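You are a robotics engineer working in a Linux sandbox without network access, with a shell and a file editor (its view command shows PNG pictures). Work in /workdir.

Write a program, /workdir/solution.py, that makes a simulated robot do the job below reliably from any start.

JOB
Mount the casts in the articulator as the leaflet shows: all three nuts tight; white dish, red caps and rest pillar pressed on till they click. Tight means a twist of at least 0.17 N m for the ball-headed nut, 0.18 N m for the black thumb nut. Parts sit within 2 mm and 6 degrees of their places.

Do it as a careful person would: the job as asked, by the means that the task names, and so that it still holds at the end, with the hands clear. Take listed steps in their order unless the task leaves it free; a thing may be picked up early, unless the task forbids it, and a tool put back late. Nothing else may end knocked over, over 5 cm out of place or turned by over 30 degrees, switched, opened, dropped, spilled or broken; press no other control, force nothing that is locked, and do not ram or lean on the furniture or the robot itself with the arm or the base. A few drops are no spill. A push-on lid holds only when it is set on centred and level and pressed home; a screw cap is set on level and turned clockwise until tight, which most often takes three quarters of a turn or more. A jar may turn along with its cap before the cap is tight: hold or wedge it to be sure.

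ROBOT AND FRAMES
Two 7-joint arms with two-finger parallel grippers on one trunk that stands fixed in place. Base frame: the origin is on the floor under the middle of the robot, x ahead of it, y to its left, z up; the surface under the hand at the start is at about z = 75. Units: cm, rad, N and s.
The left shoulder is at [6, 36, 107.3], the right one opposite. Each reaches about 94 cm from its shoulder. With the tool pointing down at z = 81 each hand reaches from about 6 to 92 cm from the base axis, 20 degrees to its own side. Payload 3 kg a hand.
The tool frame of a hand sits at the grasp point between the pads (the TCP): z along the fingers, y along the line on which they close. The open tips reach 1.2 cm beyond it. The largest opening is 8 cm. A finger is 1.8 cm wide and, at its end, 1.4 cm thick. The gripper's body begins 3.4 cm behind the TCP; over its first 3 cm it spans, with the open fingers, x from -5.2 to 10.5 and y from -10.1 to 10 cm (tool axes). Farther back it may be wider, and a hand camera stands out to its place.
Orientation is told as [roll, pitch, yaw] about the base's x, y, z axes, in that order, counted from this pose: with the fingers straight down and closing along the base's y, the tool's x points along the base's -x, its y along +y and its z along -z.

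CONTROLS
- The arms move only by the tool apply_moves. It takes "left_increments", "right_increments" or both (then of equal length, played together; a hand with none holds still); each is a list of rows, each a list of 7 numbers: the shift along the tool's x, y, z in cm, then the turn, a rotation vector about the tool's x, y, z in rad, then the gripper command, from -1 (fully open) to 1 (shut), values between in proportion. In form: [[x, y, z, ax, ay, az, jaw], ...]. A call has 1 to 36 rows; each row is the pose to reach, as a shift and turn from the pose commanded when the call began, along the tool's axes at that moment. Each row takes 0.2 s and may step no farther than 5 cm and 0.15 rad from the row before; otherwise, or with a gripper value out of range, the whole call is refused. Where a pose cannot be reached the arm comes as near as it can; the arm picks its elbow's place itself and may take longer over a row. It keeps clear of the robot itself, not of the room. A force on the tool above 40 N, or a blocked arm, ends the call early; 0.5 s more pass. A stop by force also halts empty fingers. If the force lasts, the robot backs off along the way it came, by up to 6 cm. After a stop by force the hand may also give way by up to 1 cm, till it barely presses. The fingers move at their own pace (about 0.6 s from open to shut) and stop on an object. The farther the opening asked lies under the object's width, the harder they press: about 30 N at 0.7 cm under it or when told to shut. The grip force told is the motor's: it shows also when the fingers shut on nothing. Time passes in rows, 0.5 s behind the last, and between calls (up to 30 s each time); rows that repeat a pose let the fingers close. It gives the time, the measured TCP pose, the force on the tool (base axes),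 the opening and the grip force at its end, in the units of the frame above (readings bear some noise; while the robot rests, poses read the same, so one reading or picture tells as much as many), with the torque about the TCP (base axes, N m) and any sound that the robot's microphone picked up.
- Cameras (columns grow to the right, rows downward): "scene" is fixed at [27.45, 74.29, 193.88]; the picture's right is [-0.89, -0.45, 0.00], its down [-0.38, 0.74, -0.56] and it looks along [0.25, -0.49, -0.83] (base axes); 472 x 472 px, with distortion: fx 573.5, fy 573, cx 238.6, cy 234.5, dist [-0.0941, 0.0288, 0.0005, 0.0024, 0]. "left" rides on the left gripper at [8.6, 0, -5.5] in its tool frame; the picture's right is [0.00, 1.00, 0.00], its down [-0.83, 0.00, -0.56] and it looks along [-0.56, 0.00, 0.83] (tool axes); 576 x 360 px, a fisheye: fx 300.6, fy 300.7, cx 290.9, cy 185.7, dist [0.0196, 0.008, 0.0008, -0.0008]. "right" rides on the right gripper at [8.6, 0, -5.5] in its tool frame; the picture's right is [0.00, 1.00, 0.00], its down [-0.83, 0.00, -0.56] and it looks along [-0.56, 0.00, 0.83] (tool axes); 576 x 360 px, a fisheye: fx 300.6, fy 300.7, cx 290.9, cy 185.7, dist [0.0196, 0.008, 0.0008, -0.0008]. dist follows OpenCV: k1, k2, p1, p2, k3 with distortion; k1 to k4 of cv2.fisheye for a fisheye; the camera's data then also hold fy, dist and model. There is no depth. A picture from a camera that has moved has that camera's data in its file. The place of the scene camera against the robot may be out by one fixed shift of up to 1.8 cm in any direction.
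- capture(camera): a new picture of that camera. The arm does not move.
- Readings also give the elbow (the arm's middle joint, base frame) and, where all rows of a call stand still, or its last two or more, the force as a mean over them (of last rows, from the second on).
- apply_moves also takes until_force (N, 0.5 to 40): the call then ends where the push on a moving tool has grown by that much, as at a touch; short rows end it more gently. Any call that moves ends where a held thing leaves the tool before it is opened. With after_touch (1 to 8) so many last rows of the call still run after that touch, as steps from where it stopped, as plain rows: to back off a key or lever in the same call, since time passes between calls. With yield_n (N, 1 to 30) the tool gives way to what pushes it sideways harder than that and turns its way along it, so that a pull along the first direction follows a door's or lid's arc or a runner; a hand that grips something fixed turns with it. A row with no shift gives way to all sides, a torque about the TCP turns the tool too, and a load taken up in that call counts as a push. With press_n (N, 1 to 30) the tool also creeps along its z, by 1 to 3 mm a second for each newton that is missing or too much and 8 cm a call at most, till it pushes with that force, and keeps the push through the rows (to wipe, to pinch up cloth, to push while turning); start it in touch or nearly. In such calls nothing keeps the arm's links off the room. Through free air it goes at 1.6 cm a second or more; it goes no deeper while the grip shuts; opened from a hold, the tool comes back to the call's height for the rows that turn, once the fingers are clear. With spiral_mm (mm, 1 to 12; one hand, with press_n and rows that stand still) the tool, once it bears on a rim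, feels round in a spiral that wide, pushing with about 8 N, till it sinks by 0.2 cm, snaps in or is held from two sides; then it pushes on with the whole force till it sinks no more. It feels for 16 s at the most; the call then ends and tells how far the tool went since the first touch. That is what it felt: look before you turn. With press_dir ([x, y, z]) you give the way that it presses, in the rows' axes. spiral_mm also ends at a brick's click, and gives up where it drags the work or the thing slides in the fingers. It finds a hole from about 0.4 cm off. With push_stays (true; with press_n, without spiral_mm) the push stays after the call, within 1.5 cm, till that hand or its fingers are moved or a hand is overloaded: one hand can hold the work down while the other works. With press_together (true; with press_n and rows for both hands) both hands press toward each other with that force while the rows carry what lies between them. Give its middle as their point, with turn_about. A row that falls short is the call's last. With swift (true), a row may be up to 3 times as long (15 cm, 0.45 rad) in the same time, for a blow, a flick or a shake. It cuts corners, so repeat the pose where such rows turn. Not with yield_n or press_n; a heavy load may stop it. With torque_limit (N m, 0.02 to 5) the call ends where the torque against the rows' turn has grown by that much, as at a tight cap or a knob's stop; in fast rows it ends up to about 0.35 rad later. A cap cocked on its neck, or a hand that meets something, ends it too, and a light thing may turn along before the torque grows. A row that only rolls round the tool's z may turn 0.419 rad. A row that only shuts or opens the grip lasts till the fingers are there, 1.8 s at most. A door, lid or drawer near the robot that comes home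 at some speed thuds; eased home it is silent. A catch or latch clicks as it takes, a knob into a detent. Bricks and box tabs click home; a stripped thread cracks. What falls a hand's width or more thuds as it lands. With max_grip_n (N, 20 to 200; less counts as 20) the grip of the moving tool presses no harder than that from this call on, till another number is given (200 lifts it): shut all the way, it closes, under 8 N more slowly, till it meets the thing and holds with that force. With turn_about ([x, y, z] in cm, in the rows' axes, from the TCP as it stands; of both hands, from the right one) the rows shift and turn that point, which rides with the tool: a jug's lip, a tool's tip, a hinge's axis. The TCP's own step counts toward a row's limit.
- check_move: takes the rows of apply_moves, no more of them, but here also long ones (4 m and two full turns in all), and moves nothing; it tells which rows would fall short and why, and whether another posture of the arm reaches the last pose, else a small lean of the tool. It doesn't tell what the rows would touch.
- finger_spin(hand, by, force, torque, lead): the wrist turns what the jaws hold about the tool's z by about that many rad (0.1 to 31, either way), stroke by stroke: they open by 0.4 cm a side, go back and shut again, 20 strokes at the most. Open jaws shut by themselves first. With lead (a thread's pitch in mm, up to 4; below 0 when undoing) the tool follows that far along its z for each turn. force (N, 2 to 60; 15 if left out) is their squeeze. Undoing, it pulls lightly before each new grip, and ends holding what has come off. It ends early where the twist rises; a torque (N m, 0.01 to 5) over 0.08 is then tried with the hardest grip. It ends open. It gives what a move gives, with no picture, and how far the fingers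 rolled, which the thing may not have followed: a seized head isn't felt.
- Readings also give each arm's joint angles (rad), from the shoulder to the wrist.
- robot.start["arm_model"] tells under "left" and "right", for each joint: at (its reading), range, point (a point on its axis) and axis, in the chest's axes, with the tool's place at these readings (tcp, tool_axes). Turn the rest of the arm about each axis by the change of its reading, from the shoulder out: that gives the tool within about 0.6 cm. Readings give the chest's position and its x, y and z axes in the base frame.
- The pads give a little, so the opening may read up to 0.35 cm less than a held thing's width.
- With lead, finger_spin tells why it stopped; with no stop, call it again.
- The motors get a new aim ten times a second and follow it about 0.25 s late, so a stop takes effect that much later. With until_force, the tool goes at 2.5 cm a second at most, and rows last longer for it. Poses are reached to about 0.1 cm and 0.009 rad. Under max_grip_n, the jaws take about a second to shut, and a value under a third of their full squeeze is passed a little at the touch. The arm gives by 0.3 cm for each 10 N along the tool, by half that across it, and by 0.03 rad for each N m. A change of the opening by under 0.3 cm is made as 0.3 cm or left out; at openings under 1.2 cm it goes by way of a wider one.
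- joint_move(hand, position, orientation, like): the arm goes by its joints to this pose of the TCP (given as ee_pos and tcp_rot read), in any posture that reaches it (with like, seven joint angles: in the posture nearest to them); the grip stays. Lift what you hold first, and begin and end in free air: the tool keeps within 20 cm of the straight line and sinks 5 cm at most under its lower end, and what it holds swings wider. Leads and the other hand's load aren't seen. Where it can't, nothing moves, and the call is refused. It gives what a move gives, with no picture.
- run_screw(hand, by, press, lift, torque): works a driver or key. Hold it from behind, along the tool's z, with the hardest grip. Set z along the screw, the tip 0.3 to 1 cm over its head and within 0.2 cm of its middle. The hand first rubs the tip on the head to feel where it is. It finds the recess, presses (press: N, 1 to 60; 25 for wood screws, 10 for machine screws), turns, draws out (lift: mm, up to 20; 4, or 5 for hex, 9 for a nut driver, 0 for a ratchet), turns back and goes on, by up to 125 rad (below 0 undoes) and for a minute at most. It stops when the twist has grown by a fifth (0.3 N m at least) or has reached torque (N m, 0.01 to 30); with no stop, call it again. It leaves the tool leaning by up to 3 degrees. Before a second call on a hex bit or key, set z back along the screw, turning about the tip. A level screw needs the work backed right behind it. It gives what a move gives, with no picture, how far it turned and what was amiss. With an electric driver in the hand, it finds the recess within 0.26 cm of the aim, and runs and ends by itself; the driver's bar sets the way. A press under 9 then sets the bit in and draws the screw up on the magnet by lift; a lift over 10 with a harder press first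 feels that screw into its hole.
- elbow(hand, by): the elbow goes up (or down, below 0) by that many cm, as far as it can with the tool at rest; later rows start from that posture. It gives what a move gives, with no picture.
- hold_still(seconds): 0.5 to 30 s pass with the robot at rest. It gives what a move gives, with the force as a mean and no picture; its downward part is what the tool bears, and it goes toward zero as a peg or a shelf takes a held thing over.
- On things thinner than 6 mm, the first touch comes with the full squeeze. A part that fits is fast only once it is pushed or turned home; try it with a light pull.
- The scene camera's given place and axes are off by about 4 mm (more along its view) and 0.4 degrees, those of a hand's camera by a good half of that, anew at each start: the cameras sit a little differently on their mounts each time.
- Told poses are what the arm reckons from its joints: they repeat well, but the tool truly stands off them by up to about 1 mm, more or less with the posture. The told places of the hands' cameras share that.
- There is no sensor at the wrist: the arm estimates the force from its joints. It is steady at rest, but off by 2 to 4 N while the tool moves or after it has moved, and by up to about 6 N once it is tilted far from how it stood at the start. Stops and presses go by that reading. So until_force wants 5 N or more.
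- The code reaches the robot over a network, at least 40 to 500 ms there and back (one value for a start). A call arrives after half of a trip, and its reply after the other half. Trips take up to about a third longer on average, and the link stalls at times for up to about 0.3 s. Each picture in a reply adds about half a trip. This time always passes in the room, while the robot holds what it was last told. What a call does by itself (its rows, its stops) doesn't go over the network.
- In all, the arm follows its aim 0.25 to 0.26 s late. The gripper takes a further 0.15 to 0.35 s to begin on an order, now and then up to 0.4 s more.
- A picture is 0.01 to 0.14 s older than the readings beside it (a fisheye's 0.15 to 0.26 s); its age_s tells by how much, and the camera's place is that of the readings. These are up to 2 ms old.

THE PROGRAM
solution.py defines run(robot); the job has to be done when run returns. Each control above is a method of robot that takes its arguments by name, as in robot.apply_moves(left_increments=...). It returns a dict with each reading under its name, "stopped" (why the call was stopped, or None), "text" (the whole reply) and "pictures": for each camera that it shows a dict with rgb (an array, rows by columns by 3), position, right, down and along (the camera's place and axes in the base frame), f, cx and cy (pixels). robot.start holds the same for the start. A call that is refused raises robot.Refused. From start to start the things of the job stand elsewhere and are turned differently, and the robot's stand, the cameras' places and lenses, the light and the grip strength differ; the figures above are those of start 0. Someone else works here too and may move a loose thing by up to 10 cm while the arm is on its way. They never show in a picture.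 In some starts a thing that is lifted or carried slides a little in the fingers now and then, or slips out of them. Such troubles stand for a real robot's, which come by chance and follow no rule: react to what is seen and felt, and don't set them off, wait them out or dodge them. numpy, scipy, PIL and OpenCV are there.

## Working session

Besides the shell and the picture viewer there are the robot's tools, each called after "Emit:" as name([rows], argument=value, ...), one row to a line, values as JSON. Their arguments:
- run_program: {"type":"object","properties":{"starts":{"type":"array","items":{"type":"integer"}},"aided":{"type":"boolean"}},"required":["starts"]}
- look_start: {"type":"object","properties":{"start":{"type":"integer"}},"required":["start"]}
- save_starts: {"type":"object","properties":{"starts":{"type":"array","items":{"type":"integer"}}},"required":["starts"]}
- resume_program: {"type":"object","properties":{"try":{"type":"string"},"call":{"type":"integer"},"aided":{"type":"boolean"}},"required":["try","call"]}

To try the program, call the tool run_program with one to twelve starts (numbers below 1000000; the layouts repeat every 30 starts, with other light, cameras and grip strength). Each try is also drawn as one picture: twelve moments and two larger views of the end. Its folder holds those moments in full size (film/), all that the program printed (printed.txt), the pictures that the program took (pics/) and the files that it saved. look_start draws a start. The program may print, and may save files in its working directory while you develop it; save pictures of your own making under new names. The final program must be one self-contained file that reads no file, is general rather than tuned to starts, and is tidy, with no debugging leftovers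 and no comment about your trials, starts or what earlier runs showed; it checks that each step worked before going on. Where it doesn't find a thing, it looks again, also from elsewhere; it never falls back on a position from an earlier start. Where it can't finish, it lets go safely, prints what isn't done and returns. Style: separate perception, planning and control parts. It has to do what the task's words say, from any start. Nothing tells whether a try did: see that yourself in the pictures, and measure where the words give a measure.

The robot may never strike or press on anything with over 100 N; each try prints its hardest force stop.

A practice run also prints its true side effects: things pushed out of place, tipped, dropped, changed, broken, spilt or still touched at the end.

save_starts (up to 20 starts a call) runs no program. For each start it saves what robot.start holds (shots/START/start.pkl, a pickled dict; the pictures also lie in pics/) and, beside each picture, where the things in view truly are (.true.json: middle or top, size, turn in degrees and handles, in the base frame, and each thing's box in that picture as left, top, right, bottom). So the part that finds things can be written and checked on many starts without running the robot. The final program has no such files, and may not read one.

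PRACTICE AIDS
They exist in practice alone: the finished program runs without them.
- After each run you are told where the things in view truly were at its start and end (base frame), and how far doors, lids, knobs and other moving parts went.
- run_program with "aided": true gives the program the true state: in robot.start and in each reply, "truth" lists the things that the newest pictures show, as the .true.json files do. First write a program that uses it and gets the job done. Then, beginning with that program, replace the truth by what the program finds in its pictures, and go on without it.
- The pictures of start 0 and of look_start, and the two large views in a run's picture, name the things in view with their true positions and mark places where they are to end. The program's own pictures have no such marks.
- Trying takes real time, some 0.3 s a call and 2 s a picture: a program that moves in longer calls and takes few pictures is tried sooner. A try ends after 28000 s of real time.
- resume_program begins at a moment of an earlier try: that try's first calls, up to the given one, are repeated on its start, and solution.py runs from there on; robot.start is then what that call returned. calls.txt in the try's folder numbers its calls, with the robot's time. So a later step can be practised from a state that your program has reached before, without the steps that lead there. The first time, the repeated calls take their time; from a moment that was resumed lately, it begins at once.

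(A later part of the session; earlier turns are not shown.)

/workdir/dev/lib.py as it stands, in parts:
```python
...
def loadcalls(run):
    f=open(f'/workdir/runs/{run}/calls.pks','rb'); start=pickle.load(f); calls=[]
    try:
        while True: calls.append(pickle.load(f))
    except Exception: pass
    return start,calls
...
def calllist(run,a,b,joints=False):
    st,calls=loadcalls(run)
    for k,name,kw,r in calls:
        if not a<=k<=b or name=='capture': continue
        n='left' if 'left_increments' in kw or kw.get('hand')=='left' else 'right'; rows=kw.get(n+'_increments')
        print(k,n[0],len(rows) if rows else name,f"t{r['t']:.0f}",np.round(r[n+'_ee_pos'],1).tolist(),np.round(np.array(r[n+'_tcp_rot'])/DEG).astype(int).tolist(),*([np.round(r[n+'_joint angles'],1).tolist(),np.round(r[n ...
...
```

```bash
cd /workdir; cat src/80_handler.py src/90_job.py
```

```text
# =============================================================================
# Control: handling the parts
# =============================================================================

@dataclass
class Load:
    """A part in the fingers."""
    part: Part
    move: Move
    hold: np.ndarray        # its pose in the tool's axes
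    origin: np.ndarray      # the tool's pose when it was taken

    @property
    def pose(self):
        return self.move.arm.pose @ self.hold

    @property
    def body(self):
        return self.part.kind.shape, self.hold

    @property
    def lost(self):
        arm = self.move.arm
        return arm.opening < max(self.move.width - 0.6, 0.15) or arm.grip_force < 5


@dataclass
class Fitting:
    """A part that has been put into the articulator, and is yet to be made fast and checked."""
    step: Step
    part: Part
    arm: Arm
    place: np.ndarray       # in the lower frame's axes
    yaw: float              # of the tool when the part met its seat
    fast: bool = False      # whether it has clicked, or has been turned tight
    squared: bool = False   # whether the plate that the thumb nut holds has been set square


class Handler:
    """Picks parts up, sets them down and puts them into the articulator."""

    SEATED = 0.27           # how far over its place a part may stop and count as seated

    def __init__(self, lookout):
        self.lookout, self.scene, self.load = lookout, lookout.scene, None

    def pick(self, part, move, pictures):
        arm, kind = move.arm, part.kind
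        clearance = apply(part.pose, kind.shape.corners)[:, 2].max() + 2.6 - (part.pose @ move.grasp)[2, 3]
        arm.aim_jaws(move.opening)
        arm.travel(raised(part.pose @ move.grasp, clearance), obstacles_of(self.scene))
        self.lookout.recheck(arm, part, pictures)
        tool = part.pose @ move.grasp
        arm.hover(raised(tool, clearance - 0.7))
        if arm.lower(tool, step=0.5, force=10) and gap_between(arm.pose, tool)[0] > 0.35:
            arm.go([raised(tool, clearance)])
            raise Setback(f'the fingers met something over the {kind.name}')
        arm.set_jaws(0.0, max_grip_n=kind.squeeze)
        if abs(arm.opening - move.width) > 0.45:
            arm.set_jaws(move.opening)
            arm.go([raised(tool, clearance)])
            raise Setback(f'the fingers did not close right on the {kind.name}')
        hold = inverse(arm.pose) @ part.pose
        hold[1, 3] -= apply(hold, move.grasp[:3, 3])[1]
        self.load = Load(part, move, hold, arm.pose)
        arm.go([shifted(arm.pose, UP * (3.6 if part.in_holder else 1.5))], step=1.0)

    def shove(self, part, shove):
        arm = shove.arm
        self.lookout.park(but=arm)
        arm.aim_jaws(0.0)
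        arm.travel(shifted(shove.start, 5 * UP), obstacles_of(self.scene))
        arm.hover(shifted(shove.start, 3.5 * UP))
        if not arm.lower(shove.start, step=0.5):
            arm.lower(shove.end, step=0.5)
            part.pose = shifted(part.pose, (arm.pose - shove.start)[:3, 3] * [1, 1, 0])
        arm.rise(5.0)

    def check_grip(self):
        if self.load.lost:
            raise Setback(f'the {self.load.part.kind.name} has slipped out of the fingers')

    def carry(self, tool):
        self.check_grip()
        self.load.move.arm.travel(tool, obstacles_of(self.scene, self.load.part), self.load.body)
        self.check_grip()

    def let_go(self):
        """Opens the fingers, and takes them up clear of the part."""
        load, arm = self.load, self.load.move.arm
        load.part.pose = load.pose
        arm.set_jaws(min(8.0, load.move.width + RELEASE_SPARE))
        self.load = None
        arm.rise(apply(load.part.pose, load.part.kind.shape.corners)[:, 2].max() + 4.5 - arm.pose[2, 3])

    def set_down(self, tool, settled, sag=0.0):
        """Lowers the load, at this pose of the tool, till it stands. It may hang lower by the sag."""
        part, arm = self.load.part, self.load.move.arm
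        self.carry(shifted(tool, UP * (sag + (3.8 if part.in_holder else 1.5))))
        arm.lower(shifted(tool, -0.8 * UP), step=0.3, force=7)
        self.let_go()
        part.pose = settled

    def put_back(self):
        """Takes the load back to where it lay. One that has slipped may have been caught again at its very end."""
        load, arm = self.load, self.load.move.arm
        settled, sag = load.origin @ load.hold, 0.0
        if load.lost:
            arm.set_jaws(0.0)
            load.move = replace(load.move, width=arm.opening)
            self.check_grip()
            sag = FINGERTIP - apply(load.hold, load.part.kind.shape.corners)[:, 2].min()
            load.hold = shifted(load.hold, sag * UP)
        self.set_down(load.origin, settled, sag)

    def give_up_load(self):
        """Sets the load on whatever is under it, if it is still held. It is next looked for on the desk there."""
        load, arm, kind = self.load, self.load.move.arm, self.load.part.kind
        if not load.lost:
            arm.lower(shifted(arm.pose, (TABLE_Z - arm.pose[2, 3]) * UP), step=0.5)
        place = apply(load.pose, kind.shape.middle)
        load.part.pose = pose_at([*place[:2], self.scene.desk.level(place)]) @ kind.rests[-1 if kind.slender else 0]
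        self.load = None
        arm.set_jaws(min(8.0, load.move.width + RELEASE_SPARE))
        arm.rise(3.0)

    def tool_for(self, step, turned, lift=0.0):
        """The tool's pose that holds the load this far over its place."""
        return shifted(self.scene.frame.pose @ self.scene.place_of(step) @ turned @ inverse(self.load.hold), UP * lift)

    def height_over(self, step):
        return apply(inverse(self.scene.frame.pose), self.load.pose[:3, 3])[2] - step.place[2]

    def sight(self, step, turned):
        """Brings the load over its place, and measures both the load and the place on the way down."""
        load, arm, frame, seen = self.load, self.load.move.arm, self.scene.frame, []
        high = max(step.entry + 4, TABLE_Z + 11 - self.tool_for(step, turned)[2, 3])
        lifts, gripped = [high, step.entry + 0.9], load.hold
        for _ in range(5):
            lift = lifts.pop(0)
            if seen:
                arm.go([self.tool_for(step, turned, lift)], step=2.0, rest=1)
                self.check_grip()
            else:
                self.carry(self.tool_for(step, turned, lift))
            picture, before = arm.picture(), frame.pose
            fit = fit_held(step.kind, gripped, picture)
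            if fit.score < 0.6 * FITTING or shows_hollow(step.kind, flipped(step.kind, fit.pose), [picture]):
                raise Setback(f'the {step.kind.name} has turned in the fingers')
            load.hold = inverse(picture.tool) @ fit.pose
            if gap_between(load.hold, gripped)[0] > 0.25:
                gripped = load.hold
            seen.append(picture.masked(step.kind.shape, fit.pose))
            if not self.lookout.track(seen, self.scene.seat_of(step)):
                lifts, seen = [high + 10, high, step.entry + 0.9], []
            elif gap_between(before, frame.pose)[0] > 1.0:
                lifts, seen = [high, step.entry + 0.9], []
            elif not lifts:
                return
        frame.rating = 0.0
        raise Setback('the articulator is not where it was')

    def insert(self, step):
        """Brings the load into its seat, or onto its thread, where the fingers still hold it."""
        load, arm = self.load, self.load.move.arm
        turned = squared(inverse(self.scene.frame.pose) @ load.move.target, 0.0)
        turned[:3, 3] = 0
        for shift in (0.0, 0.0, 0.15, -0.15):
            self.sight(step, turned)
            if step.twist and tilt_of(load.hold @ pose_at([0, 0, 0], DOWN)) > 5 * DEG:
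                raise Setback(f'the {step.kind.name} sits askew in the fingers')
            goal = shifted(self.tool_for(step, turned), shift * unit(arm.pose[:3, 0] * [1, 1, 0]))
            arm.hover(shifted(goal, UP * (step.entry + 0.3)))
            arm.clicked = False
            arm.lower(shifted(goal, -0.4 * UP), step=0.2 if step.entry < 3 else 0.35)
            self.check_grip()
            if self.height_over(step) < step.entry + 0.35 if step.twist else self.feel_home(step):
                return Fitting(step, load.part, arm, self.scene.place_of(step) @ turned, arm.yaw)
            arm.go([shifted(arm.pose, UP * (step.entry + 1.5 - self.height_over(step)))], step=1.0)
        raise Setback(f'the {step.kind.name} did not go into its place')

    def feel_home(self, step):
        """Works a load that has stopped short down into its seat. Returns whether it is there."""
        arm, limit = self.load.move.arm, self.SEATED + 0.1 * step.clicks
        for _ in range(3):
            height = self.height_over(step)
            if height > limit and not arm.clicked:
                arm.press(10, [arm.aim] * 3, spiral_mm=3)
            if self.height_over(step) > height - 0.15:
                break
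        return arm.clicked or self.height_over(step) <= limit


class Fastener:
    """Presses, screws and rights parts that sit in the articulator."""

    THREAD_PITCH = 0.125
    NUT_LEVEL = 1.75        # of the TCP over a nut's place: the fingertips stay clear of what the nut clamps

    def __init__(self, scene):
        self.scene = scene

    def over(self, fitting, height, turned=0.0):
        """The tool on the part's axis, this far over its place."""
        return tool_pose(apply(self.scene.frame.pose @ fitting.place, height * UP), fitting.yaw + turned)

    def across(self, arm, place, bearing):
        """The tool at a place of the articulator, with its pads closing along a bearing of the lower frame."""
        frame = self.scene.frame.pose
        tools = np.array([tool_pose(apply(frame, place), yaw_of(frame) + bearing + side * np.pi / 2) for side in (1, -1)])
        return tools[np.argmin(arm.kinematics.strain(tools) + 0.1 * np.abs(arm.kinematics.estimate(tools)[1] - arm.joints[6]))]

    def come_to(self, arm, tool, opening):
        arm.aim_jaws(opening)
        arm.travel(shifted(tool, 3.5 * UP), obstacles_of(self.scene))
        arm.settle(tool)

    def twist(self, arm, tool, width, angle):
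        """Grips a part with the tool at this pose, turns it anticlockwise by the angle and lets go."""
        self.come_to(arm, tool, width + 1.2)
        arm.set_jaws(0.0, max_grip_n=200)
        arm.follow([turned_about(arm.aim, about_z(angle), tool[:3, 3])], spin=0.05, rest=1)
        arm.set_jaws(width + RELEASE_SPARE)
        arm.rise(3.5)

    def press_home(self, fitting):
        """Pushes harder and harder till the part clicks; the last push is the hardest that the arm allows."""
        arm = fitting.arm
        for force in (20, 27, 30):
            if not arm.clicked:
                arm.press(force)
        if not arm.clicked:
            arm.lower(shifted(arm.pose, -2.0 * UP), step=0.06, force=33)
        fitting.fast = arm.clicked

    def poke_home(self, fitting):
        """The same with the shut fingertips on top of the part."""
        arm, top = fitting.arm, fitting.step.kind.shape.corners[:, 2].max() + FINGERTIP
        self.come_to(arm, self.over(fitting, top + fitting.step.entry + 0.5), 0.0)
        if arm.lower(self.over(fitting, top - 0.5)):
            self.press_home(fitting)
        arm.rise(4.5)

    def start_thread(self, fitting):
        """Turns the nut that the fingers hold under a light push, so that the thread takes it."""
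        arm, axis = fitting.arm, self.over(fitting, 0.0)[:3, 3]
        arm.press(7, [arm.aim] * 3)
        angles = [*np.linspace(0, FIRST_TURN, 26)[1:], FIRST_TURN]
        arm.press(7, [turned_about(arm.aim, about_z(-angle), axis) for angle in angles], torque_limit=0.3)

    def restart_thread(self, fitting):
        """Turns a nut that the thread has not taken back, and starts it anew."""
        arm, height, width = fitting.arm, fitting.step.entry + 1.1, fitting.step.kind.grips[0].width
        self.come_to(arm, self.over(fitting, height, -FIRST_TURN), width + 1.2)
        arm.set_jaws(0.0, max_grip_n=200)
        arm.follow([self.over(fitting, height, angle) for angle in np.linspace(-FIRST_TURN, 0, 3)])
        self.start_thread(fitting)
        arm.set_jaws(width + RELEASE_SPARE)
        arm.rise(4.5)

    def screw_down(self, fitting):
        """Spins a nut that is started on its thread till its twist is well over what is asked.

        Weak pads slip before that; the last round then makes sure of a smaller margin.
        """
        arm, step, tool = fitting.arm, fitting.step, self.over(fitting, self.NUT_LEVEL)
        self.come_to(arm, tool, step.kind.grips[0].width + 1.2)
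        for margin in (1.45, 1.45, 1.45, 1.45, 1.1):
            arm.settle(tool)
            stopped = arm.spin(4 * np.pi, margin * step.twist, self.THREAD_PITCH)
            if stopped:
                break
        fitting.fast = 'torque' in (stopped or '')
        arm.set_jaws(step.kind.grips[0].width + 1.2)
        arm.rise(5.0)

    def square_plate(self, fitting):
        """Undoes the thumb nut a little, and turns back the orange plate, which the thread drags to the end of its play."""
        arm, plate = fitting.arm, self.scene.mounted_part(ORANGE_PLATE)
        fitting.fast = False
        self.twist(arm, self.over(fitting, self.NUT_LEVEL - 0.15, -1.5), THUMB_NUT.grips[0].width, 50 * DEG)
        self.twist(arm, self.across(arm, apply(plate.pose, 1.35 * UP), 0.0), ORANGE_PLATE.grips[0].width, 8 * DEG)
        fitting.squared = True

    def plumb(self, arm, step):
        """Sets the pin upright in its guide: the pads square its head one way, then the other."""
        grip = step.kind.grips[0]
        for bearing in (np.pi / 2, 0.0):
            self.twist(arm, self.across(arm, apply(self.scene.place_of(step), grip.point) + 0.45 * UP, bearing), grip.width, 0.0)


# =============================================================================
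# The job
# =============================================================================

class Job:
    """Goes through the leaflet, and tries again where a step goes wrong."""

    ATTEMPTS = 8

    def __init__(self, robot):
        self.refused = robot.Refused
        self.arms = [Arm(robot, 'left'), Arm(robot, 'right')]
        self.lookout = Lookout(self.arms)
        self.scene = self.handler = self.fastener = self.fitting = None
        self.shunned = []       # grasps that have failed on a part as it lies now

    def persist(self, action, *arguments):
        """Carries the action out, starting it afresh after each setback."""
        self.shunned = []
        for _ in range(self.ATTEMPTS):
            try:
                return action(*arguments)
            except (Setback, self.refused) as setback:
                reason = str(setback)
                print(f'Trying again: {reason}.')
                self.free_hands()
        raise Failure(reason)

    def free_hands(self):
        """Puts back what is still held."""
        handler = self.handler
        if handler and handler.load:
            try:
                handler.put_back()
            except (Setback, self.refused):
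                handler.give_up_load()

    def take(self, part, plan, clearing=True):
        """Looks at the part and picks it up for the move that `plan` asks of a planner. Returns that move."""
        def move_of(arms):
            return plan(Planner(arms, self.scene, part, self.shunned))

        if part.rating < TRUSTED:
            self.lookout.search(part)
        move = move_of(self.arms)
        for _ in range(2):
            arm = move.arm if move else self.arms[int(part.middle[1] < 0)]
            pictures = self.lookout.inspect(arm, part, part.pose @ move.grasp if move else arm.pose)
            move = move_of([arm]) or move_of(self.arms)
            if move and move.arm is arm:
                self.shunned.append((arm.name, (part.pose @ move.grasp)[:3, :3]))
                self.handler.pick(part, move, pictures)
                self.shunned.pop()
                return move
        if clearing:
            self.make_room(part, plan)
        raise Setback(f'the hands had no room to move the {part.kind.name}')

    def make_room(self, part, plan):
        """Moves away the loose part that shuts this one in, or else pushes this one into the open."""
        blocker = part_that_blocks(self.arms, self.scene, part, plan)
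        shove = None if blocker or part.in_holder else shove_for(self.arms, self.scene, part)
        if blocker:
            self.move_aside(blocker, clearing=False)
        elif shove:
            self.handler.shove(part, shove)

    def move_aside(self, part, clearing=True):
        self.stop_over(self.take(part, Planner.stopover, clearing))

    def stop_over(self, move):
        self.handler.set_down(move.target @ move.grasp, move.settled)
        self.shunned = []

    def start(self):
        self.lookout.survey()
        self.scene = self.lookout.scene
        self.handler, self.fastener = Handler(self.lookout), Fastener(self.scene)

    def set_up(self):
        """Step 1: the lower frame stands where both arms reach it, with room around it."""
        scene = self.scene
        if scene.frame.rating < TRUSTED:
            self.lookout.search(scene.frame)
        site = scene.site = choose_site(self.arms, scene)
        for _ in scene.loose:
            part = part_in_the_way(self.arms, scene)
            if part is None:
                break
            self.move_aside(part)
        if site is not scene.frame.pose:
            move = self.take(scene.frame, lambda planner: planner.direct(site))
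            self.handler.set_down(move.target @ move.grasp, site)
        for arm in sorted(self.arms, key=lambda arm: arm.parked):
            self.lookout.calibrate(arm)
        if gap_between(scene.frame.pose, site)[0] > 2.5:
            raise Setback('the lower frame does not stand where it should')

    def fetch(self, step):
        """Takes up a part for the step, by way of the desk where it has to be turned upright or handed over."""
        scene = self.scene
        parts = [part for part in scene.loose if part.kind is step.kind]
        part = min(parts, key=lambda part: (part.rating < TRUSTED, np.linalg.norm(part.middle - scene.frame.middle)))
        for stops in range(6):
            scene.site = scene.frame.pose
            place = shifted(scene.site @ scene.place_of(step), -PRESS_GIVE * step.clicks * UP)
            move = self.take(part, lambda planner: planner.toward(place, step.twist > 0, stops))
            if move.settled is None:
                return
            self.stop_over(move)
        raise Setback(f'the {step.kind.name} could not be turned upright')

    def put_in(self, step):
        self.fetch(step)
        self.fitting = self.handler.insert(step)
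        try:
            if step.twist:
                self.fastener.start_thread(self.fitting)
            elif step.clicks:
                self.fastener.press_home(self.fitting)
        finally:
            self.handler.let_go()

    def mount(self, step):
        """Puts the step's part in, makes it fast and checks it."""
        scene, fastener = self.scene, self.fastener
        if scene.frame.rating < TRUSTED:
            self.lookout.relocate()
        if not self.fitting:
            self.put_in(step)
        fitting = self.fitting
        if step.twist:
            fastener.screw_down(fitting)
        elif step.clicks and not fitting.fast:
            fastener.poke_home(fitting)
        fit = self.lookout.measure_mounted(fitting.arm, step, fitting.part, fitting.place)
        if not self.is_done(fitting, fit):
            self.prepare_retry(fitting, fit)
            raise Setback(f'the {step.kind.name} is not home')
        if step.kind is THUMB_NUT and not fitting.squared:
            fastener.square_plate(fitting)
            return self.mount(step)
        measured = blend(fitting.place, fit.pose, 0.5 * sits_right(step.kind, fit, fitting.place))
        scene.mount(fitting.part, squared(measured, step.place[2]))
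        self.fitting = None

    @staticmethod
    def is_done(fitting, fit):
        step, right = fitting.step, sits_right(fitting.step.kind, fit, fitting.place)
        if step.twist:
            return fitting.fast and (right or fit.score < FITTING)
        return fitting.fast if step.clicks else right

    def prepare_retry(self, fitting, fit):
        """A nut that sits on its thread stays there to be turned on; any other part is to be taken up again."""
        step = fitting.step
        aside, height = offset_from(step.kind, fit, fitting.place)
        if not (step.twist and fit.score > FITTING and aside < 0.5):
            fitting.part.pose, self.fitting = self.scene.frame.pose @ fit.pose, None
        elif height > step.entry - 0.15:
            self.fastener.restart_thread(fitting)

    def plumb_pin(self):
        step = next(step for step in LEAFLET if step.kind is PIN)
        arm = min(self.arms, key=lambda arm: arm.parked)
        above = self.fastener.across(arm, np.add(step.place, 16 * UP), np.pi / 2)
        self.lookout.track([self.lookout.look_from(arm, above)], self.scene.seat_of(step))
        self.fastener.plumb(arm, step)

    def work(self):
        self.persist(self.start)
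        self.persist(self.set_up)
        for step in LEAFLET:
            self.persist(self.mount, step)
        self.persist(self.plumb_pin)

    def withdraw(self):
        self.free_hands()
        for arm in self.arms:
            try:
                arm.park(self.scene and obstacles_of(self.scene))
            except (Setback, self.refused) as setback:
                print(f'The {arm.name} arm is not parked: {setback}.')


def run(robot):
    job = Job(robot)
    try:
        job.work()
        print('The casts are mounted.')
    except Failure as failure:
        left = [step.kind.name for step in LEAFLET[len(job.scene.mounted) if job.scene else 0:]]
        print(f'Stopped: {failure}. Not done: {", ".join(left) or "setting the pin plumb"}.')
    finally:
        job.withdraw()
```

```bash
cd /workdir; cat dev/hooks.py dev/recorder.py dev/lib.py; sed -n 62,70p runs/021_start13/calls.txt | cut -c1-400; cat runs/021_start13/printed.txt | tail -20
```

```text
# ---- development hooks: logging and checkpoints
import os, functools
KINDS = {k.name: k for k in [LOWER] + [s.kind for s in LEAFLET]}
TRUE = {'ball-headed nut':NUT,'black thumb nut':THUMB_NUT,'blue mounted cast':BLUE_CAST,'blue mounting plate':BLUE_PLATE,'cross brace':BRACE,'incisal pin':PIN,'lower articulator frame':LOWER,'orange mounting plate':ORANGE_PLATE,'red joint cap':CAP,'red wax bite':WAX,'square post':POST,'upper articulator frame':UPPER,'white incisal dish':DISH,'yellow mounted cast':YELLOW_CAST}
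JOB = PRESS = None
def ps(p): return f'[{p[0,3]:.2f} {p[1,3]:.2f} {p[2,3]:.2f} y{yaw_of(p)/DEG:.1f} t{tilt_of(p)/DEG:.1f}]'
def dp(a, b): return f'{np.round(a[:3,3]-b[:3,3],2).tolist()} {np.round(turn_of(a[:3,:3]@b[:3,:3].T)/DEG,1).tolist()}'
def after(owner, name):
    def deco(note):
        old = owner[name] if isinstance(owner, dict) else getattr(owner, name)
        @functools.wraps(old)
        def new(*a, **k):
            t = time.time(); r = old(*a, **k); note(r, time.time() - t, *a, **k); return r
        owner.__setitem__(name, new) if isinstance(owner, dict) else setattr(owner, name, new)
    return deco
def truth_near(kind, point, r=3):
    for _, _, reply in JOB.arms[0].robot.calls[::-1]:
        if reply.get('truth'):
            return [(t['centre'], t['yaw'], t['tilt']) for t in reply['truth'] if TRUE.get(t['name'], PILLAR) is kind and np.linalg.norm(np.subtract(t['centre'], point)) < r]
    return ''
def held():
    h = JOB.handler
    return ps(inverse(h.scene.frame.pose) @ h.load.pose) if h and h.load else ''
G = globals()
@after(G, 'find_scene')
def _(r, t, pictures): log('scene', f'{t:.0f}s', r and (round(r.desk.front), round(r.desk.right)), r and ' | '.join(f'{p.kind.name[:8]} {p.rating:.2f} {p.middle[0]:.0f},{p.middle[1]:.0f}' + (f' t{tilt_of(p.pose)/DEG:.0f}' if tilt_of(p.pose) > .1 else '') for p in r.others()))
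@after(G, 'choose_site')
def _(r, t, arms, scene): log('site', f'{t:.0f}s', ps(scene.frame.pose), '->', ps(r))
@after(G, 'part_in_the_way')
def _(r, t, arms, scene): log('in the way', f'{t:.0f}s', r and r.kind.name)
@after(Finder, 'find')
def _(r, t, self, kind, expected=None, thorough=False):
    if JOB and JOB.scene: log('  find', kind.name, f'{t:.1f}s', r and f'{r.rating:.2f} {ps(r.pose)} mid {r.middle.round(2).tolist()}', r and expected is not None and np.linalg.norm(r.middle - apply(expected, kind.shape.middle)), r and truth_near(kind, r.middle))
def _plan(r, t, self, *a, **k):
    if r is None: return log('  plan none', f'{t:.1f}s')
    a, b = self.part.pose @ r.grasp, r.target @ r.grasp
    log('  plan', f'{t:.1f}s', r.arm.name, 'direct' if r.settled is None else f'stop {ps(r.target)}->{ps(r.settled)}', 'open', float(r.opening), 'at', r.grasp[:3, 3], 'lean', np.arccos(-a[2, 2]) / DEG, np.arccos(-b[2, 2]) / DEG, 'yaw', yaw_of(a[:3, :3] @ DOWN.T) / DEG, yaw_of(b[:3, :3] @ DOWN.T) / DEG)
after(Planner, 'direct')(_plan); after(Planner, 'stopover')(_plan)
@after(G, 'shove_for')
def _(r, t, *a): log('  shove', f'{t:.1f}s', r and (r.arm.name, ps(r.start), ps(r.end)))
@after(Lookout, 'recheck')
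def _(r, t, self, arm, part, pictures): log('  recheck', part.rating, part.middle, ps(part.pose))
@after(Handler, 'pick')
def _(r, t, self, part, move, pictures): log('  picked', move.arm.opening, move.arm._reading('finger_force'), 'hold-plan', dp(self.load.hold, inverse(move.grasp)))
@after(G, 'fit_held')
def _(r, t, kind, hold, picture):
    new = inverse(picture.tool) @ r.pose; m = pose_at(kind.shape.middle); log('  held', f'{r.score:.2f} g{r.growth*100:.1f}', dp(new @ m, hold @ m), truth_near(kind, (r.pose @ m)[:3, 3]), (r.pose @ m)[:3, 3])
@after(G, 'fit_articulator')
def _(r, t, scene, pictures, guess):
    if guess is scene.frame.pose: log('  frame', f'{r.score:.2f} seen {r.seen:.2f}', dp(r.pose, guess), ps(r.pose))
@after(G, 'fit_seat')
def _(r, t, scene, seat, pictures): log('  seat', f'{r.score:.2f} n{r.count}', ps(inverse(scene.frame.pose) @ r.pose))
@after(G, 'fit_mounted')
def _(r, t, scene, step, place, pictures):
    kind = step.kind; tr = truth_near(kind, apply(scene.frame.pose @ r.pose, kind.shape.middle)); log('  mounted', f'{r.score:.2f} n{r.count} g{r.growth*100:.1f}', ps(r.pose), 'meant', ps(place), [(apply(inverse(scene.frame.pose), c).round(2).tolist(), y, ti) for c, y, ti in tr])
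@after(Arm, 'hover')
def _(r, t, self, goal): log('  hover', dp(self.pose, goal), self._reading('force'))
@after(Arm, 'lower')
def _(r, t, self, goal, **k): log('  lower', r, dp(self.pose, goal), held(), self._reading('force'))
@after(Arm, 'press')
def _(r, t, self, force, poses=None, **k): log('  press', force, list(k), r, held(), f'{self.pose[2,3]:.2f}', self._reading('force'), self._reading('moment'), [l for l in self.reply['text'].split('\n') if not l.startswith(('left', 'right', 'chest', 't:', 'truth', 'stopped'))])
@after(Arm, 'call')
def _(r, t, self, control, **k):
    if control != 'apply_moves': log('  ' + control, r['stopped'], r.get('fingers rolled'), ps(inverse(JOB.scene.frame.pose) @ self.pose @ pose_at([0, 0, 0], DOWN)) if JOB.scene else '', self.opening, self._reading('force'))
    elif r['stopped'] and not {'until_force', 'press_n'} & set(k): log('  STOP', r['stopped'], ps(self.pose))
    if r.get('heard'): log('  HEARD', r['heard'])
    global PRESS
    p = r.get('hardest press of base, trunk or arm so far')
    if p and p != PRESS: PRESS = p; log('  ARMPRESS', p, self.name, ps(self.pose), self._reading('elbow'))
@after(Lookout, 'calibrate')
def _(r, t, self, arm): log('calibrated', arm.name, arm.camera.mount_error[:3, 3], turn_of(arm.camera.mount_error) / DEG)
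_free = Job.free_hands
def free_hands(self):
    e = __import__('sys').exc_info()[1]; log('!! SETBACK' if e else 'end', repr(e)); _free(self)
Job.free_hands = free_hands
def freeze(job):
    pp = lambda L: [(p.kind.name, p.pose, p.rating) for p in L]; s = job.scene; d = s.desk
    return dict(start={**job.arms[0].robot.start}, cams=[(a.camera.mount_error, a.camera.table_tone, a.jaw, a.parked) for a in job.arms], desk=(d.front, d.right, d.left, d.mats, d.leaflet, d.rough), frame=s.frame.pose, loose=pp(s.loose), mounted=pp(s.mounted), holders=s.holders, count=Recorder.count)
def thaw(S):
    pp = lambda L: [Part(KINDS[n], p, r) for n, p, r in L]
    return Scene(Desk(*S['desk']), Part(LOWER, S['frame'], .5), pp(S['loose']), pp(S['mounted']), S['holders'], S['frame'])
OPT = dict(l.split(None, 1) for l in OPTIONS.splitlines() if l.strip())
_carry = Handler.carry
DROPS = eval(OPT.get('drop', '{}'))
def carry(self, tool):
    name, arm = self.load.part.kind.name, self.load.move.arm
    if DROPS.get(name) and DROPS[name].pop(0):
        rng = np.random.default_rng(int(abs(arm.pose[0, 3]) * 1000)); share = rng.uniform(0.2, 0.65)
        mid = shifted(arm.pose, share * (tool - arm.pose)[:3, 3] * [1, 1, 0] + UP); obs = obstacles_of(self.scene, self.load.part)
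        while not obs.admit(mid, arm.opening, 1.0, self.load.body): mid = shifted(mid, UP)
        arm.travel(mid, obs, self.load.body)
        if self.load.part.kind.slender: arm.go([mid @ pose_at([0, 0, 0], about_y(-0.3))], rest=1)
        arm.set_jaws(self.load.move.width + 1.5); arm.set_jaws(0); log('  INJECTED drop', name, ps(mid))
    _carry(self, tool)
Handler.carry = carry
def work(self):
    global JOB; JOB = self
    if 'resume' in OPT:
        S = RESUMED; Recorder.count = S['count']; self.scene = self.lookout.scene = thaw(S); self.handler = Handler(self.lookout); self.fastener = Fastener(self.scene)
        for a, c in zip(self.arms, S['cams']): a.call('hold_still', seconds=.5); a.camera.mount_error, a.camera.table_tone, a.jaw, a.parked = c
    else:
        self.persist(self.start); self.persist(self.set_up)
    exec(OPT.get('exec', ''), globals())
    while len(self.scene.mounted) < int(OPT.get('stop', 17)):
        n = len(self.scene.mounted); pickle.dump(freeze(self), open(f'state{n}.pkl', 'wb')); log(f'== {n}', LEAFLET[n].kind.name, 't', self.arms[0].robot.now)
        if str(n) in OPT.get('skip', '').split(): self.scene.mounted.append(Part(LEAFLET[n].kind, pose_at(LEAFLET[n].place))); continue
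        self.persist(self.mount, LEAFLET[n])
    pickle.dump(freeze(self), open(f'state{len(self.scene.mounted)}.pkl', 'wb')); log('== 17 plumb t', self.arms[0].robot.now)
    if len(self.scene.mounted) == 17: self.persist(self.plumb_pin)
    log('== finished', 't', self.arms[0].robot.now)
Job.work = work
_run = run
def run(robot):
    global RESUMED
    RESUMED = pickle.load(open(OPT['resume'], 'rb')) if 'resume' in OPT else None
    DROPS.update(eval(OPT.get('dropmap', '{}')).get(tuple(robot.start['left_ee_pos']), {})); log('drops', DROPS)
    _run(Recorder(robot, RESUMED and RESUMED['start']))


import pickle, time
_log = open('log.txt', 'a')
_t0 = time.time()
def log(*a):
    print(f'[{Recorder.count} {time.time() - _t0:.0f}s]', *[np.round(x, 2).tolist() if isinstance(x, (np.ndarray, np.floating)) else round(x, 2) if isinstance(x, float) else x for x in a], file=_log, flush=True)

class Recorder:
    """Development only: keeps every call and reply."""
    count = 0
    def __init__(self, robot, start=None):
        self._robot, self.start, self.Refused, self.calls, self.now = robot, start or robot.start, robot.Refused, [], 0
        self._file = open('calls.pks', 'wb'); pickle.dump(self.start, self._file)
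    def __getattr__(self, name):
        if name.startswith('__'): raise AttributeError(name)
        def call(**kw):
            r = getattr(self._robot, name)(**kw)
            Recorder.count += 1; self.now = r.get('t', self.now)
            self.calls = self.calls[-30:] + [(name, kw, r)]
            pickle.dump((Recorder.count, name, kw, r), self._file); self._file.flush()
            return r
        return call
"""loads the source parts into one namespace for offline work"""
import glob, pickle, sys
for _f in sorted(glob.glob('/workdir/src/*.py')): exec(compile(open(_f).read(), _f, 'exec'), globals())
def gam(im, g=0.7): return np.clip(255 * (np.clip(im, 0, 255) / 255.) ** g, 0, 255).astype(np.uint8)
def oldpics(run, err=None):
    out = []; cams = {n: Camera(np.eye(4) if err is None else err[n]) for n in ('left', 'right')}
    for p in pickle.load(open(f'/workdir/runs/{run}/log.pkl', 'rb')):
        q = Picture(p, pose_at(p['tcp'], p['R']), p['width'], cams[p['hand']]); q.tag, q.hand, q.truth = p['tag'], p['hand'], p['truth']; out.append(q)
    return out
def overlay(pic, items, n=400, half=None, blockers=(), centre=None, mask=False):
    """crop around the first item with the models' edge points; items: [(shape, pose)]"""
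    if centre is None: centre = apply(items[0][1], items[0][0].middle)
    half = half or items[0][0].radius * 1.15
    c = pic.project(centre); h = half * 300 / np.linalg.norm(centre - pic.eye); s = n / (2 * h)
    M = np.array([[s, 0, n / 2 - s * c[0]], [0, s, n / 2 - s * c[1]]])
    src = pic.rgb * (0.7 + 0.3 * pic.clear[..., None]) if mask else pic.rgb
    im = np.ascontiguousarray(gam(cv2.warpAffine(src, M, (n, n), flags=cv2.INTER_CUBIC))[..., ::-1])
    for k, (shape, pose) in enumerate(items):
        e = EdgeSearch(shape, pose, pic, 3, list(blockers) + items[:k] + items[k + 1:])
        if not e.count: continue
        q = e.match(pose, 1.8)[2]
        for uv, w in zip(e.pixels * s + M[:, 2], q):
            cv2.circle(im, tuple(int(v) for v in np.round(uv * 8)), 9, (0, 255, 0) if w > 0.35 else (255, 0, 255), -1, cv2.LINE_AA, 3)
    return np.ascontiguousarray(im[::-1, ::-1])
def label(im, text): cv2.putText(im, str(text), (3, 14), 0, .45, (0, 0, 0), 3); cv2.putText(im, str(text), (3, 14), 0, .45, (0, 255, 255), 1); return im
def sheet(ims, cols, path='/workdir/view/a.png'):
    ims = list(ims)
    while len(ims) % cols: ims.append(np.zeros_like(ims[0]))
    cv2.imwrite(path, np.vstack([np.hstack(ims[i:i + cols]) for i in range(0, len(ims), cols)]))
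def plane_view(pic, pose, z, half, res, step=1):
    import cam
    n = int(2 * half / res); X, Y = np.meshgrid((np.arange(n) + .5) * res - half, half - (np.arange(n) + .5) * res)
    im = pic.sample(pic.rgb, pic.project(apply(pose, np.stack([X, Y, 0 * X + z], -1))))
    return cam.grid(np.ascontiguousarray(gam(im)[..., ::-1]), -half, -half, res, step, True)
def side_view(pic, pose, half, res, zc):
    import cam
    d = apply(inverse(pose), pic.eye); ex = unit(np.cross(UP, d * [1, 1, 0]))
    n = int(2 * half / res); X, Y = np.meshgrid((np.arange(n) + .5) * res - half, zc + half - (np.arange(n) + .5) * res)
    im = pic.sample(pic.rgb, pic.project(apply(pose, X[..., None] * ex + Y[..., None] * UP)))
    return cam.grid(np.ascontiguousarray(gam(im)[..., ::-1]), -half, -zc - half, res, .5, True)
def refine_dims(build, dims, sets, free=None, rounds=7, verbose=True, sig=0.15):
    """sets: list of dict(pose, pics, prior[, blockers]); refines dims and poses together"""
    free = list(dims) if free is None else free; d0 = dict(dims); dims = dict(dims); anchors = [s['pose'].copy() for s in sets]
    for it in range(rounds):
        spread = [4, 3, 2, 1.5, 1.2, 1, 1, 1, 1, 1][it]; shape = build(**dims); alts = [build(**{**dims, k: dims[k] + 1e-4}) for k in free]
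        n = len(free); N = np.zeros((n + 6 * len(sets),) * 2); b = np.zeros(len(N)); N[:n, :n] = np.eye(n) / sig ** 2; b[:n] = -np.array([dims[k] - d0[k] for k in free]) / sig ** 2; sc = []
        for j, s in enumerate(sets):
            pose = s['pose']; pivot = apply(pose, shape.middle); sl = slice(n + 6 * j, n + 6 * j + 6); N[sl, sl] += s['prior']
            b[sl] -= s['prior'] @ np.concatenate([pose[:3, 3] - anchors[j][:3, 3], turn_of(pose[:3, :3] @ anchors[j][:3, :3].T)])
            for pic in s['pics']:
                e = EdgeSearch(shape, pose, pic, 6, s.get('blockers', ()), limit=5000)
                if not e.count: continue
                P, miss, q = e.match(pose, spread); eye = apply(inverse(pose), pic.eye); J = np.zeros((e.count, len(N))); base = shape.edges_from(eye)[0]
                for k, a in enumerate(alts):
                    pts = a.edges_from(eye)[0]
                    if len(pts) == len(base): J[:, k] = (((pts - base)[e.index] / 1e-4) @ pose[:3, :3].T * e.gradient).sum(1)
                J[:, sl] = np.hstack([e.gradient, np.cross(P - pivot, e.gradient)]); W = J * (q / (0.6 * spread) ** 2)[:, None]; N += W.T @ J; b += W.T @ miss; sc.append(q.mean())
        x = np.linalg.solve(N, b)
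        for k, v in zip(free, x): dims[k] += v
        for j, s in enumerate(sets):
            st = x[n + 6 * j:n + 6 * j + 6]; s['pose'] = shifted(turned_about(s['pose'], turn(st[3:]), apply(s['pose'], shape.middle)), st[:3])
    if verbose: print(build.__name__, {k: round(float(v), 3) for k, v in dims.items()}, np.round(np.mean(sc), 2))
    return dims
def reply_pose(r, n): return pose_at(r[n + '_ee_pos'], Rotation.from_euler('xyz', r[n + '_tcp_rot']).as_matrix() @ DOWN)
def runpics(run, err=None):
    start, calls = pickle.load(open(f'/workdir/runs/{run}/calls.pkl', 'rb')); out = []; last = start; cams = {n: Camera(np.eye(4) if err is None else err[n]) for n in ('left', 'right')}
    for k, (name, kw, r) in enumerate(calls):
        if 'left_ee_pos' in r: last = r
        if name == 'capture' and kw['camera'] != 'scene':
            n = kw['camera']; q = Picture(r['pictures'][n], reply_pose(last, n), last[n + '_gripper_width'], cams[n]); q.hand, q.truth, q.call = n, r.get('truth'), k + 1; out.append(q)
    return start, out
def alltruth(pics):
    out = []
    for p in pics:
        for t in p.truth or []:
            if not any(o['name'] == t['name'] and np.linalg.norm(np.subtract(o['centre'], t['centre'])) < 1 for o in out): out.append(t)
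    return out
NAMES={'ball-headed nut':NUT,'black thumb nut':THUMB_NUT,'blue mounted cast':BLUE_CAST,'blue mounting plate':BLUE_PLATE,'cross brace':BRACE,'incisal pin':PIN,'lower articulator frame':LOWER,'orange mounting plate':ORANGE_PLATE,'red joint cap':CAP,'red wax bite':WAX,'square post':POST,'upper articulator frame':UPPER,'white incisal dish':DISH,'yellow mounted cast':YELLOW_CAST}
def tkind(t): return NAMES.get(t['name'],PILLAR)
def tpose(t):
    k=tkind(t); R=about_z(t['yaw']*DEG); m=k.shape.middle*[0,1,0] if k is not WAX else np.zeros(3)
    return pose_at(np.array([*t['centre'][:2],t['foot_top_z'][0]])-R@m,R)
def shotpics(s):
    import truth
    st=pickle.load(open(f'/workdir/shots/{s}/start.pkl','rb')); out=[]
    for n in('left','right'):
        p=Picture(st['pictures'][n],reply_pose(st,n),8.0,Camera()); p.hand=n; out.append(p)
    return st,out,truth.truth(s)
def showcalls(run,a,b):
    st,calls=pickle.load(open(f'/workdir/runs/{run}/calls.pkl','rb'))
    for k in range(a-1,min(b,len(calls))):
        name,kw,r=calls[k]
        if name=='capture': print(k+1,'capture',kw['camera']); continue
        n='left' if 'left_increments' in kw or kw.get('hand')=='left' else 'right'; rows=kw.get(n+'_increments')
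        print(k+1,n[0],len(rows) if rows else name,np.round(rows[-1],2).tolist() if rows else '',{a:(np.round(b,2).tolist() if not isinstance(b,str) else b) for a,b in kw.items() if 'incr' not in a},'->',r[n+'_ee_pos'],r[n+'_tcp_rot'],r[n+'_force'],r[n+'_gripper_width'],(r['stopped'] or '')[:60])
def loadcalls(run):
    f=open(f'/workdir/runs/{run}/calls.pks','rb'); start=pickle.load(f); calls=[]
    try:
        while True: calls.append(pickle.load(f))
    except Exception: pass
    return start,calls
class FakeRobot:
    def __init__(s,start): s.start=start
def ps(p): return f'[{p[0,3]:.2f} {p[1,3]:.2f} {p[2,3]:.2f} y{yaw_of(p)/DEG:.1f} t{tilt_of(p)/DEG:.1f}]'
KINDS={k.name:k for k in [LOWER]+[s.kind for s in LEAFLET]}
def freeze_scene(s):
    pp=lambda L:[(p.kind.name,p.pose,p.rating) for p in L]; d=s.desk
    return dict(desk=(d.front,d.right,d.left,d.mats,d.leaflet,d.rough),frame=s.frame.pose,loose=pp(s.loose),mounted=pp(s.mounted),holders=s.holders)
def thaw(S):
    pp=lambda L:[Part(KINDS[n],p,r) for n,p,r in L]
    return Scene(Desk(*S['desk']),Part(LOWER,S['frame'],.5),pp(S['loose']),pp(S['mounted']),S['holders'],S['frame'])
def calllist(run,a,b,joints=False):
    st,calls=loadcalls(run)
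    for k,name,kw,r in calls:
        if not a<=k<=b or name=='capture': continue
        n='left' if 'left_increments' in kw or kw.get('hand')=='left' else 'right'; rows=kw.get(n+'_increments')
        print(k,n[0],len(rows) if rows else name,f"t{r['t']:.0f}",np.round(r[n+'_ee_pos'],1).tolist(),np.round(np.array(r[n+'_tcp_rot'])/DEG).astype(int).tolist(),*([np.round(r[n+'_joint angles'],1).tolist(),np.round(r[n+'_elbow']).astype(int).tolist()] if joints else [r[n+'_force'],r[n+'_gripper_width']]),(r['stopped'] or '')[11:60])
def jointsel(run,n):
    st,calls=loadcalls(run); return [(k,r) for k,name,kw,r in calls if n+'_increments' in kw or kw.get('hand')==n]
def pics(run,calibrated=True):
    """{call number: Picture} of a recorded run, with the cameras as last saved"""
    st,calls=loadcalls(run); cams={n:Camera() for n in('left','right')}; out={}; last=st
    S=sorted(glob.glob(f'/workdir/runs/{run}/state*.pkl'))
    if S and calibrated:
        for n,c in zip(cams,pickle.load(open(S[0],'rb'))['cams']): cams[n].mount_error,cams[n].table_tone=c[:2]
    for k,name,kw,r in calls:
        if 'left_ee_pos' in r: last=r
        if name=='capture':
            n=kw['camera']; q=Picture(r['pictures'][n],reply_pose(last,n),last[n+'_gripper_width'],cams[n]); q.hand,q.truth,q.call=n,r.get('truth'),k; out[k]=q
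    return out
def state(run,n): return thaw(pickle.load(open(f'/workdir/runs/{run}/state{n}.pkl','rb')))
def crop(pic,centre,half,n=300): return overlay(pic,[],n,half,centre=np.array(centre,float))
def inspections(run):
    """(kind, pose, [pictures]) for every recheck in a run's log, refitted"""
    import re
    P=pics(run); out=[]; kind=None
    for l in open(f'/workdir/runs/{run}/log.txt'):
        m=re.match(r'\[(\d+) \d+s\] +find (.*?) [\d.]+s ([\d.]+) \[(\S+) (\S+) (\S+) y(\S+) t(\S+)\] mid (\[.*?\])',l)
        if m: kind=KINDS[m[2]]; last=m
        m=re.match(r'\[(\d+) \d+s\] +recheck ([\d.]+) (\[.*?\]) \[(\S+) (\S+) (\S+) y(\S+) t(\S+)\]',l) or re.match(r'\[(\d+) \d+s\] !! SETBACK.*has moved',l)
        if m:
            k=int(m[1]); g=[float(v) for v in (m.groups()[3:] if m.lastindex>1 else last.groups()[3:8])]
            if g[4]<4: out.append((kind,pose_at(g[:3],about_z(g[3]*DEG)),[P[j] for j in sorted(P) if j<=k][-3:]))
    return out
62 133.5 s apply_moves
63 133.6 s capture
64 134.8 s apply_moves
65 135.8 s apply_moves
66 137.2 s apply_moves
67 138.2 s apply_moves
68 138.9 s apply_moves
69 146.3 s apply_moves
70 146.4 s capture
Trying again: the fingers met something over the blue plate.
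Trying again: the fingers met something over the blue plate.
Trying again: the fingers met something over the blue plate.
Trying again: the fingers met something over the blue plate.
Trying again: the fingers met something over the blue plate.
Trying again: the fingers met something over the blue plate.
Trying again: the fingers met something over the blue plate.
Trying again: the fingers met something over the blue plate.
Stopped: the fingers met something over the blue plate. Not done: white dish, post, post, brace, ball-headed nut, ball-headed nut, blue plate, yellow cast, wax bite, blue cast, orange plate, upper frame, pin, thumb nut, red cap, red cap, rest pillar.
```

```bash
cd /workdir/dev; python3 -c "
from lib import *
calllist('021_start13',60,70,True)
calllist('021_start13',60,70)
calllist('021_start8',60,80,True)
st,calls=loadcalls('021_start13')
for k,n,kw,r in calls:
    if k in (66,67): print(r['text'][:1500])
"; grep -n "def yaw_of" -A6 ../src/10_geometry.py; ls ../runs/021_start13/film
```

```text
60 l 31 t131 [90.5, 38.3, 82.2] [0, 30, -165] [0.0, 1.1, -0.1, 1.2, -0.2, 0.4, -2.7] [38, 36, 114] 
62 l 5 t134 [93.8, 39.5, 79.2] [0, 37, -180] [-0.1, 1.3, 0.1, 0.9, -0.2, 0.3, -3.1] [38, 39, 106] 
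64 l 2 t135 [93.9, 39.3, 78.8] [0, 37, -179] [-0.1, 1.4, 0.1, 0.9, -0.2, 0.3, -3.1] [39, 39, 106] 
65 l 2 t136 [93.8, 39.5, 78.5] [0, 37, -179] [-0.1, 1.4, 0.1, 0.8, -0.2, 0.3, -3.1] [38, 39, 106] 
66 l 4 t137 [94.3, 39.6, 78.2] [0, 39, -179] [-0.1, 1.4, 0.1, 0.8, -0.2, 0.3, -3.1] [38, 39, 104] 
67 l 4 t138 [94.5, 39.5, 78.5] [0, 39, -179] [-0.1, 1.4, 0.1, 0.8, -0.2, 0.3, -3.1] [38, 38, 104] row 3 (left hand): the arm was blocked (forearm o
68 l 1 t139 [93.7, 39.4, 78.8] [0, 37, -179] [-0.1, 1.3, 0.1, 0.9, -0.2, 0.3, -3.1] [38, 39, 106] 
69 l 33 t146 [92.0, 40.0, 84.7] [0, -30, -15] [0.1, 1.1, -0.2, 1.0, 0.6, 0.6, -0.7] [38, 36, 113] 
60 l 31 t131 [90.5, 38.3, 82.2] [0, 30, -165] [1.9, 0.8, 0.0] 8.0 
62 l 5 t134 [93.8, 39.5, 79.2] [0, 37, -180] [3.1, 0.6, -0.6] 6.98 
64 l 2 t135 [93.9, 39.3, 78.8] [0, 37, -179] [2.7, 0.9, 0.6] 6.98 
65 l 2 t136 [93.8, 39.5, 78.5] [0, 37, -179] [2.2, 0.5, -0.6] 6.98 
66 l 4 t137 [94.3, 39.6, 78.2] [0, 39, -179] [2.7, 1.7, 0.2] 6.98 
67 l 4 t138 [94.5, 39.5, 78.5] [0, 39, -179] [3.4, 2.2, -1.2] 6.98 row 3 (left hand): the arm was blocked (forearm o
68 l 1 t139 [93.7, 39.4, 78.8] [0, 37, -179] [3.6, 1.8, 0.4] 6.98 
69 l 33 t146 [92.0, 40.0, 84.7] [0, -30, -15] [1.9, -0.5, -1.0] 8.0 
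61 r 5 t139 [93.6, -37.1, 80.4] [0, 45, 164] [0.1, 1.3, -0.2, 1.0, -0.5, 0.2, -2.3] [39, -35, 108] 
63 r 2 t141 [93.6, -37.1, 80.1] [0, 45, 161] [0.1, 1.3, -0.2, 1.0, -0.5, 0.2, -2.2] [39, -35, 108] 
64 r 2 t142 [93.7, -37.1, 79.7] [0, 45, 161] [0.1, 1.3, -0.2, 0.9, -0.5, 0.2, -2.3] [39, -35, 108] 
65 r 6 t144 [94.2, -37.0, 79.8] [-1, 46, 161] [0.1, 1.4, -0.2, 0.9, -0.5, 0.2, -2.2] [39, -35, 106] row 6 (right hand): the arm was blocked (hand on 
66 r 1 t145 [93.6, -37.1, 80.2] [0, 45, 161] [0.1, 1.3, -0.2, 1.0, -0.5, 0.2, -2.3] [39, -35, 108] 
67 r 31 t152 [92.7, -37.9, 84.6] [0, -30, 30] [-0.1, 1.2, 0.0, 0.8, 0.4, 0.7, -0.9] [38, -38, 110] 
69 r 30 t159 [90.4, -36.3, 81.8] [0, 30, 165] [-0.0, 1.1, 0.0, 1.1, -0.4, 0.4, -2.6] [38, -36, 114] 
71 r 5 t162 [93.6, -37.1, 80.4] [0, 45, 159] [0.1, 1.3, -0.3, 1.0, -0.4, 0.2, -2.2] [39, -34, 108] 
73 r 2 t164 [93.6, -37.2, 80.1] [0, 45, 161] [0.1, 1.3, -0.3, 1.0, -0.4, 0.2, -2.3] [39, -34, 108] 
74 r 2 t165 [93.6, -37.2, 79.7] [0, 45, 162] [0.1, 1.3, -0.2, 0.9, -0.4, 0.2, -2.3] [39, -35, 108] 
75 r 6 t167 [93.6, -37.1, 76.8] [0, 45, 161] [0.1, 1.4, -0.3, 0.8, -0.4, 0.2, -2.3] [38, -35, 105] 
76 r 3 t168 [93.6, -37.1, 76.8] [0, 45, 161] [0.1, 1.4, -0.3, 0.8, -0.4, 0.2, -2.3] [38, -35, 105] 
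77 r 2 t170 [93.5, -37.2, 78.3] [1, 45, 161] [0.1, 1.4, -0.3, 0.9, -0.4, 0.2, -2.3] [39, -35, 106] 
78 r 22 t175 [54.8, -36.8, 79.2] [0, 37, 90] [1.0, 0.7, -0.8, 2.3, -0.3, 0.5, -1.0] [24, -19, 129] 
79 r 8 t177 [54.8, -36.8, 77.6] [0, 37, 90] [1.0, 0.7, -0.8, 2.3, -0.3, 0.5, -1.0] [25, -19, 128] row 8 (right hand): the force on the tool changed
80 r 3 t179 [54.8, -36.8, 77.6] [0, 37, 90] [1.0, 0.7, -0.8, 2.3, -0.3, 0.5, -1.0] [25, -19, 128] 
t: 137.2
left_ee_pos: [94.3, 39.55, 78.23]
left_tcp_rot: [0.0, 0.672, -3.124]
left_force: [2.7, 1.7, 0.2]
left_moment: [-0.32, 0.11, -0.24]
left_gripper_width: 6.98
left_finger_force: 0.1
left_joint angles: [-0.112, 1.419, 0.138, 0.764, -0.213, 0.297, -3.081]
left_elbow: [38.4, 38.52, 104.0]
right_ee_pos: [46.92, -36.05, 104.02]
right_tcp_rot: [-0.002, 0.246, 0.002]
right_force: [-0.8, -0.3, -0.6]
right_moment: [0.06, 0.0, 0.1]
right_gripper_width: 8.0
right_finger_force: 0.0
right_joint angles: [0.476, -0.26, -0.454, 2.372, -0.108, 1.255, 0.094]
right_elbow: [6.81, -39.6, 139.69]
left joints allow a turn about the tool's z of: [0.698, -5.585]
the left forearm leant on something, up to 36 N
chest position: [-0.11, -0.04, 107.31]
chest axes: [[1.0, 0.0, 0.001], [0.0, 1.0, 0.0004], [-0.001, -0.0004, 1.0]]
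hardest press of base, trunk or arm so far: 35 N
t: 138.2
left_ee_pos: [94.46, 39.51, 78.48]
left_tcp_rot: [0.0, 0.681, -3.122]
left_force: [3.4, 2.2, -1.2]
left_moment: [-0.38, -0.03, -0.06]
left_gripper_width: 6.98
left_finger_force: 0.0
left_joint angles: [-0.113, 1.41, 0.138, 0.777, -0.218, 0.281, -3.074]
left_elbow: [38.4, 38.5, 104.31]
right_ee_pos: [47.02, -36.01, 103.96]
right_tcp_rot: [-0.002, 0.248, 0.002]
right_force: [1.0, 0.0, 0.1]
right_moment: [-0.15, 0.13, 0.03]
right_gripper_width: 8.0
right_finger_force: 0.0
right_joint angles: [0.476, -0.26, -0.454, 2.372, -0.108, 1.255, 0.094]
right_elbow: [6.81, -39.6, 139.69]
left joints allow a turn about the tool's z of: [0.698, -5.585]
the left forearm leant on something, up to 46 N
chest position: [-0.01, 0.01, 107.31]
chest axes: [[1.0, 0.0, -0.0001], [0.0, 1.0, 0.0], [0.0001, 0.0, 1.0]]
hardest press of base, trunk or arm so far: 44 N
stops so far: 1
stopped in row 3 (left hand): the arm was blocked (forearm on something outside); the commanded pose is now the measured one
73:def yaw_of(pose):
74-    return np.arctan2(pose[1, 0] - pose[0, 1], pose[0, 0] + pose[1, 1])
75-
76-
77-def tilt_of(pose):
78-    return np.arccos(np.clip(pose[2, 2], -1, 1))
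79-
00_0s.png
01_17s.png
02_28s.png
03_75s.png
04_91s.png
05_110s.png
06_131s.png
07_156s.png
08_192s.png
09_226s.png
10_260s.png
11_305s.png
```

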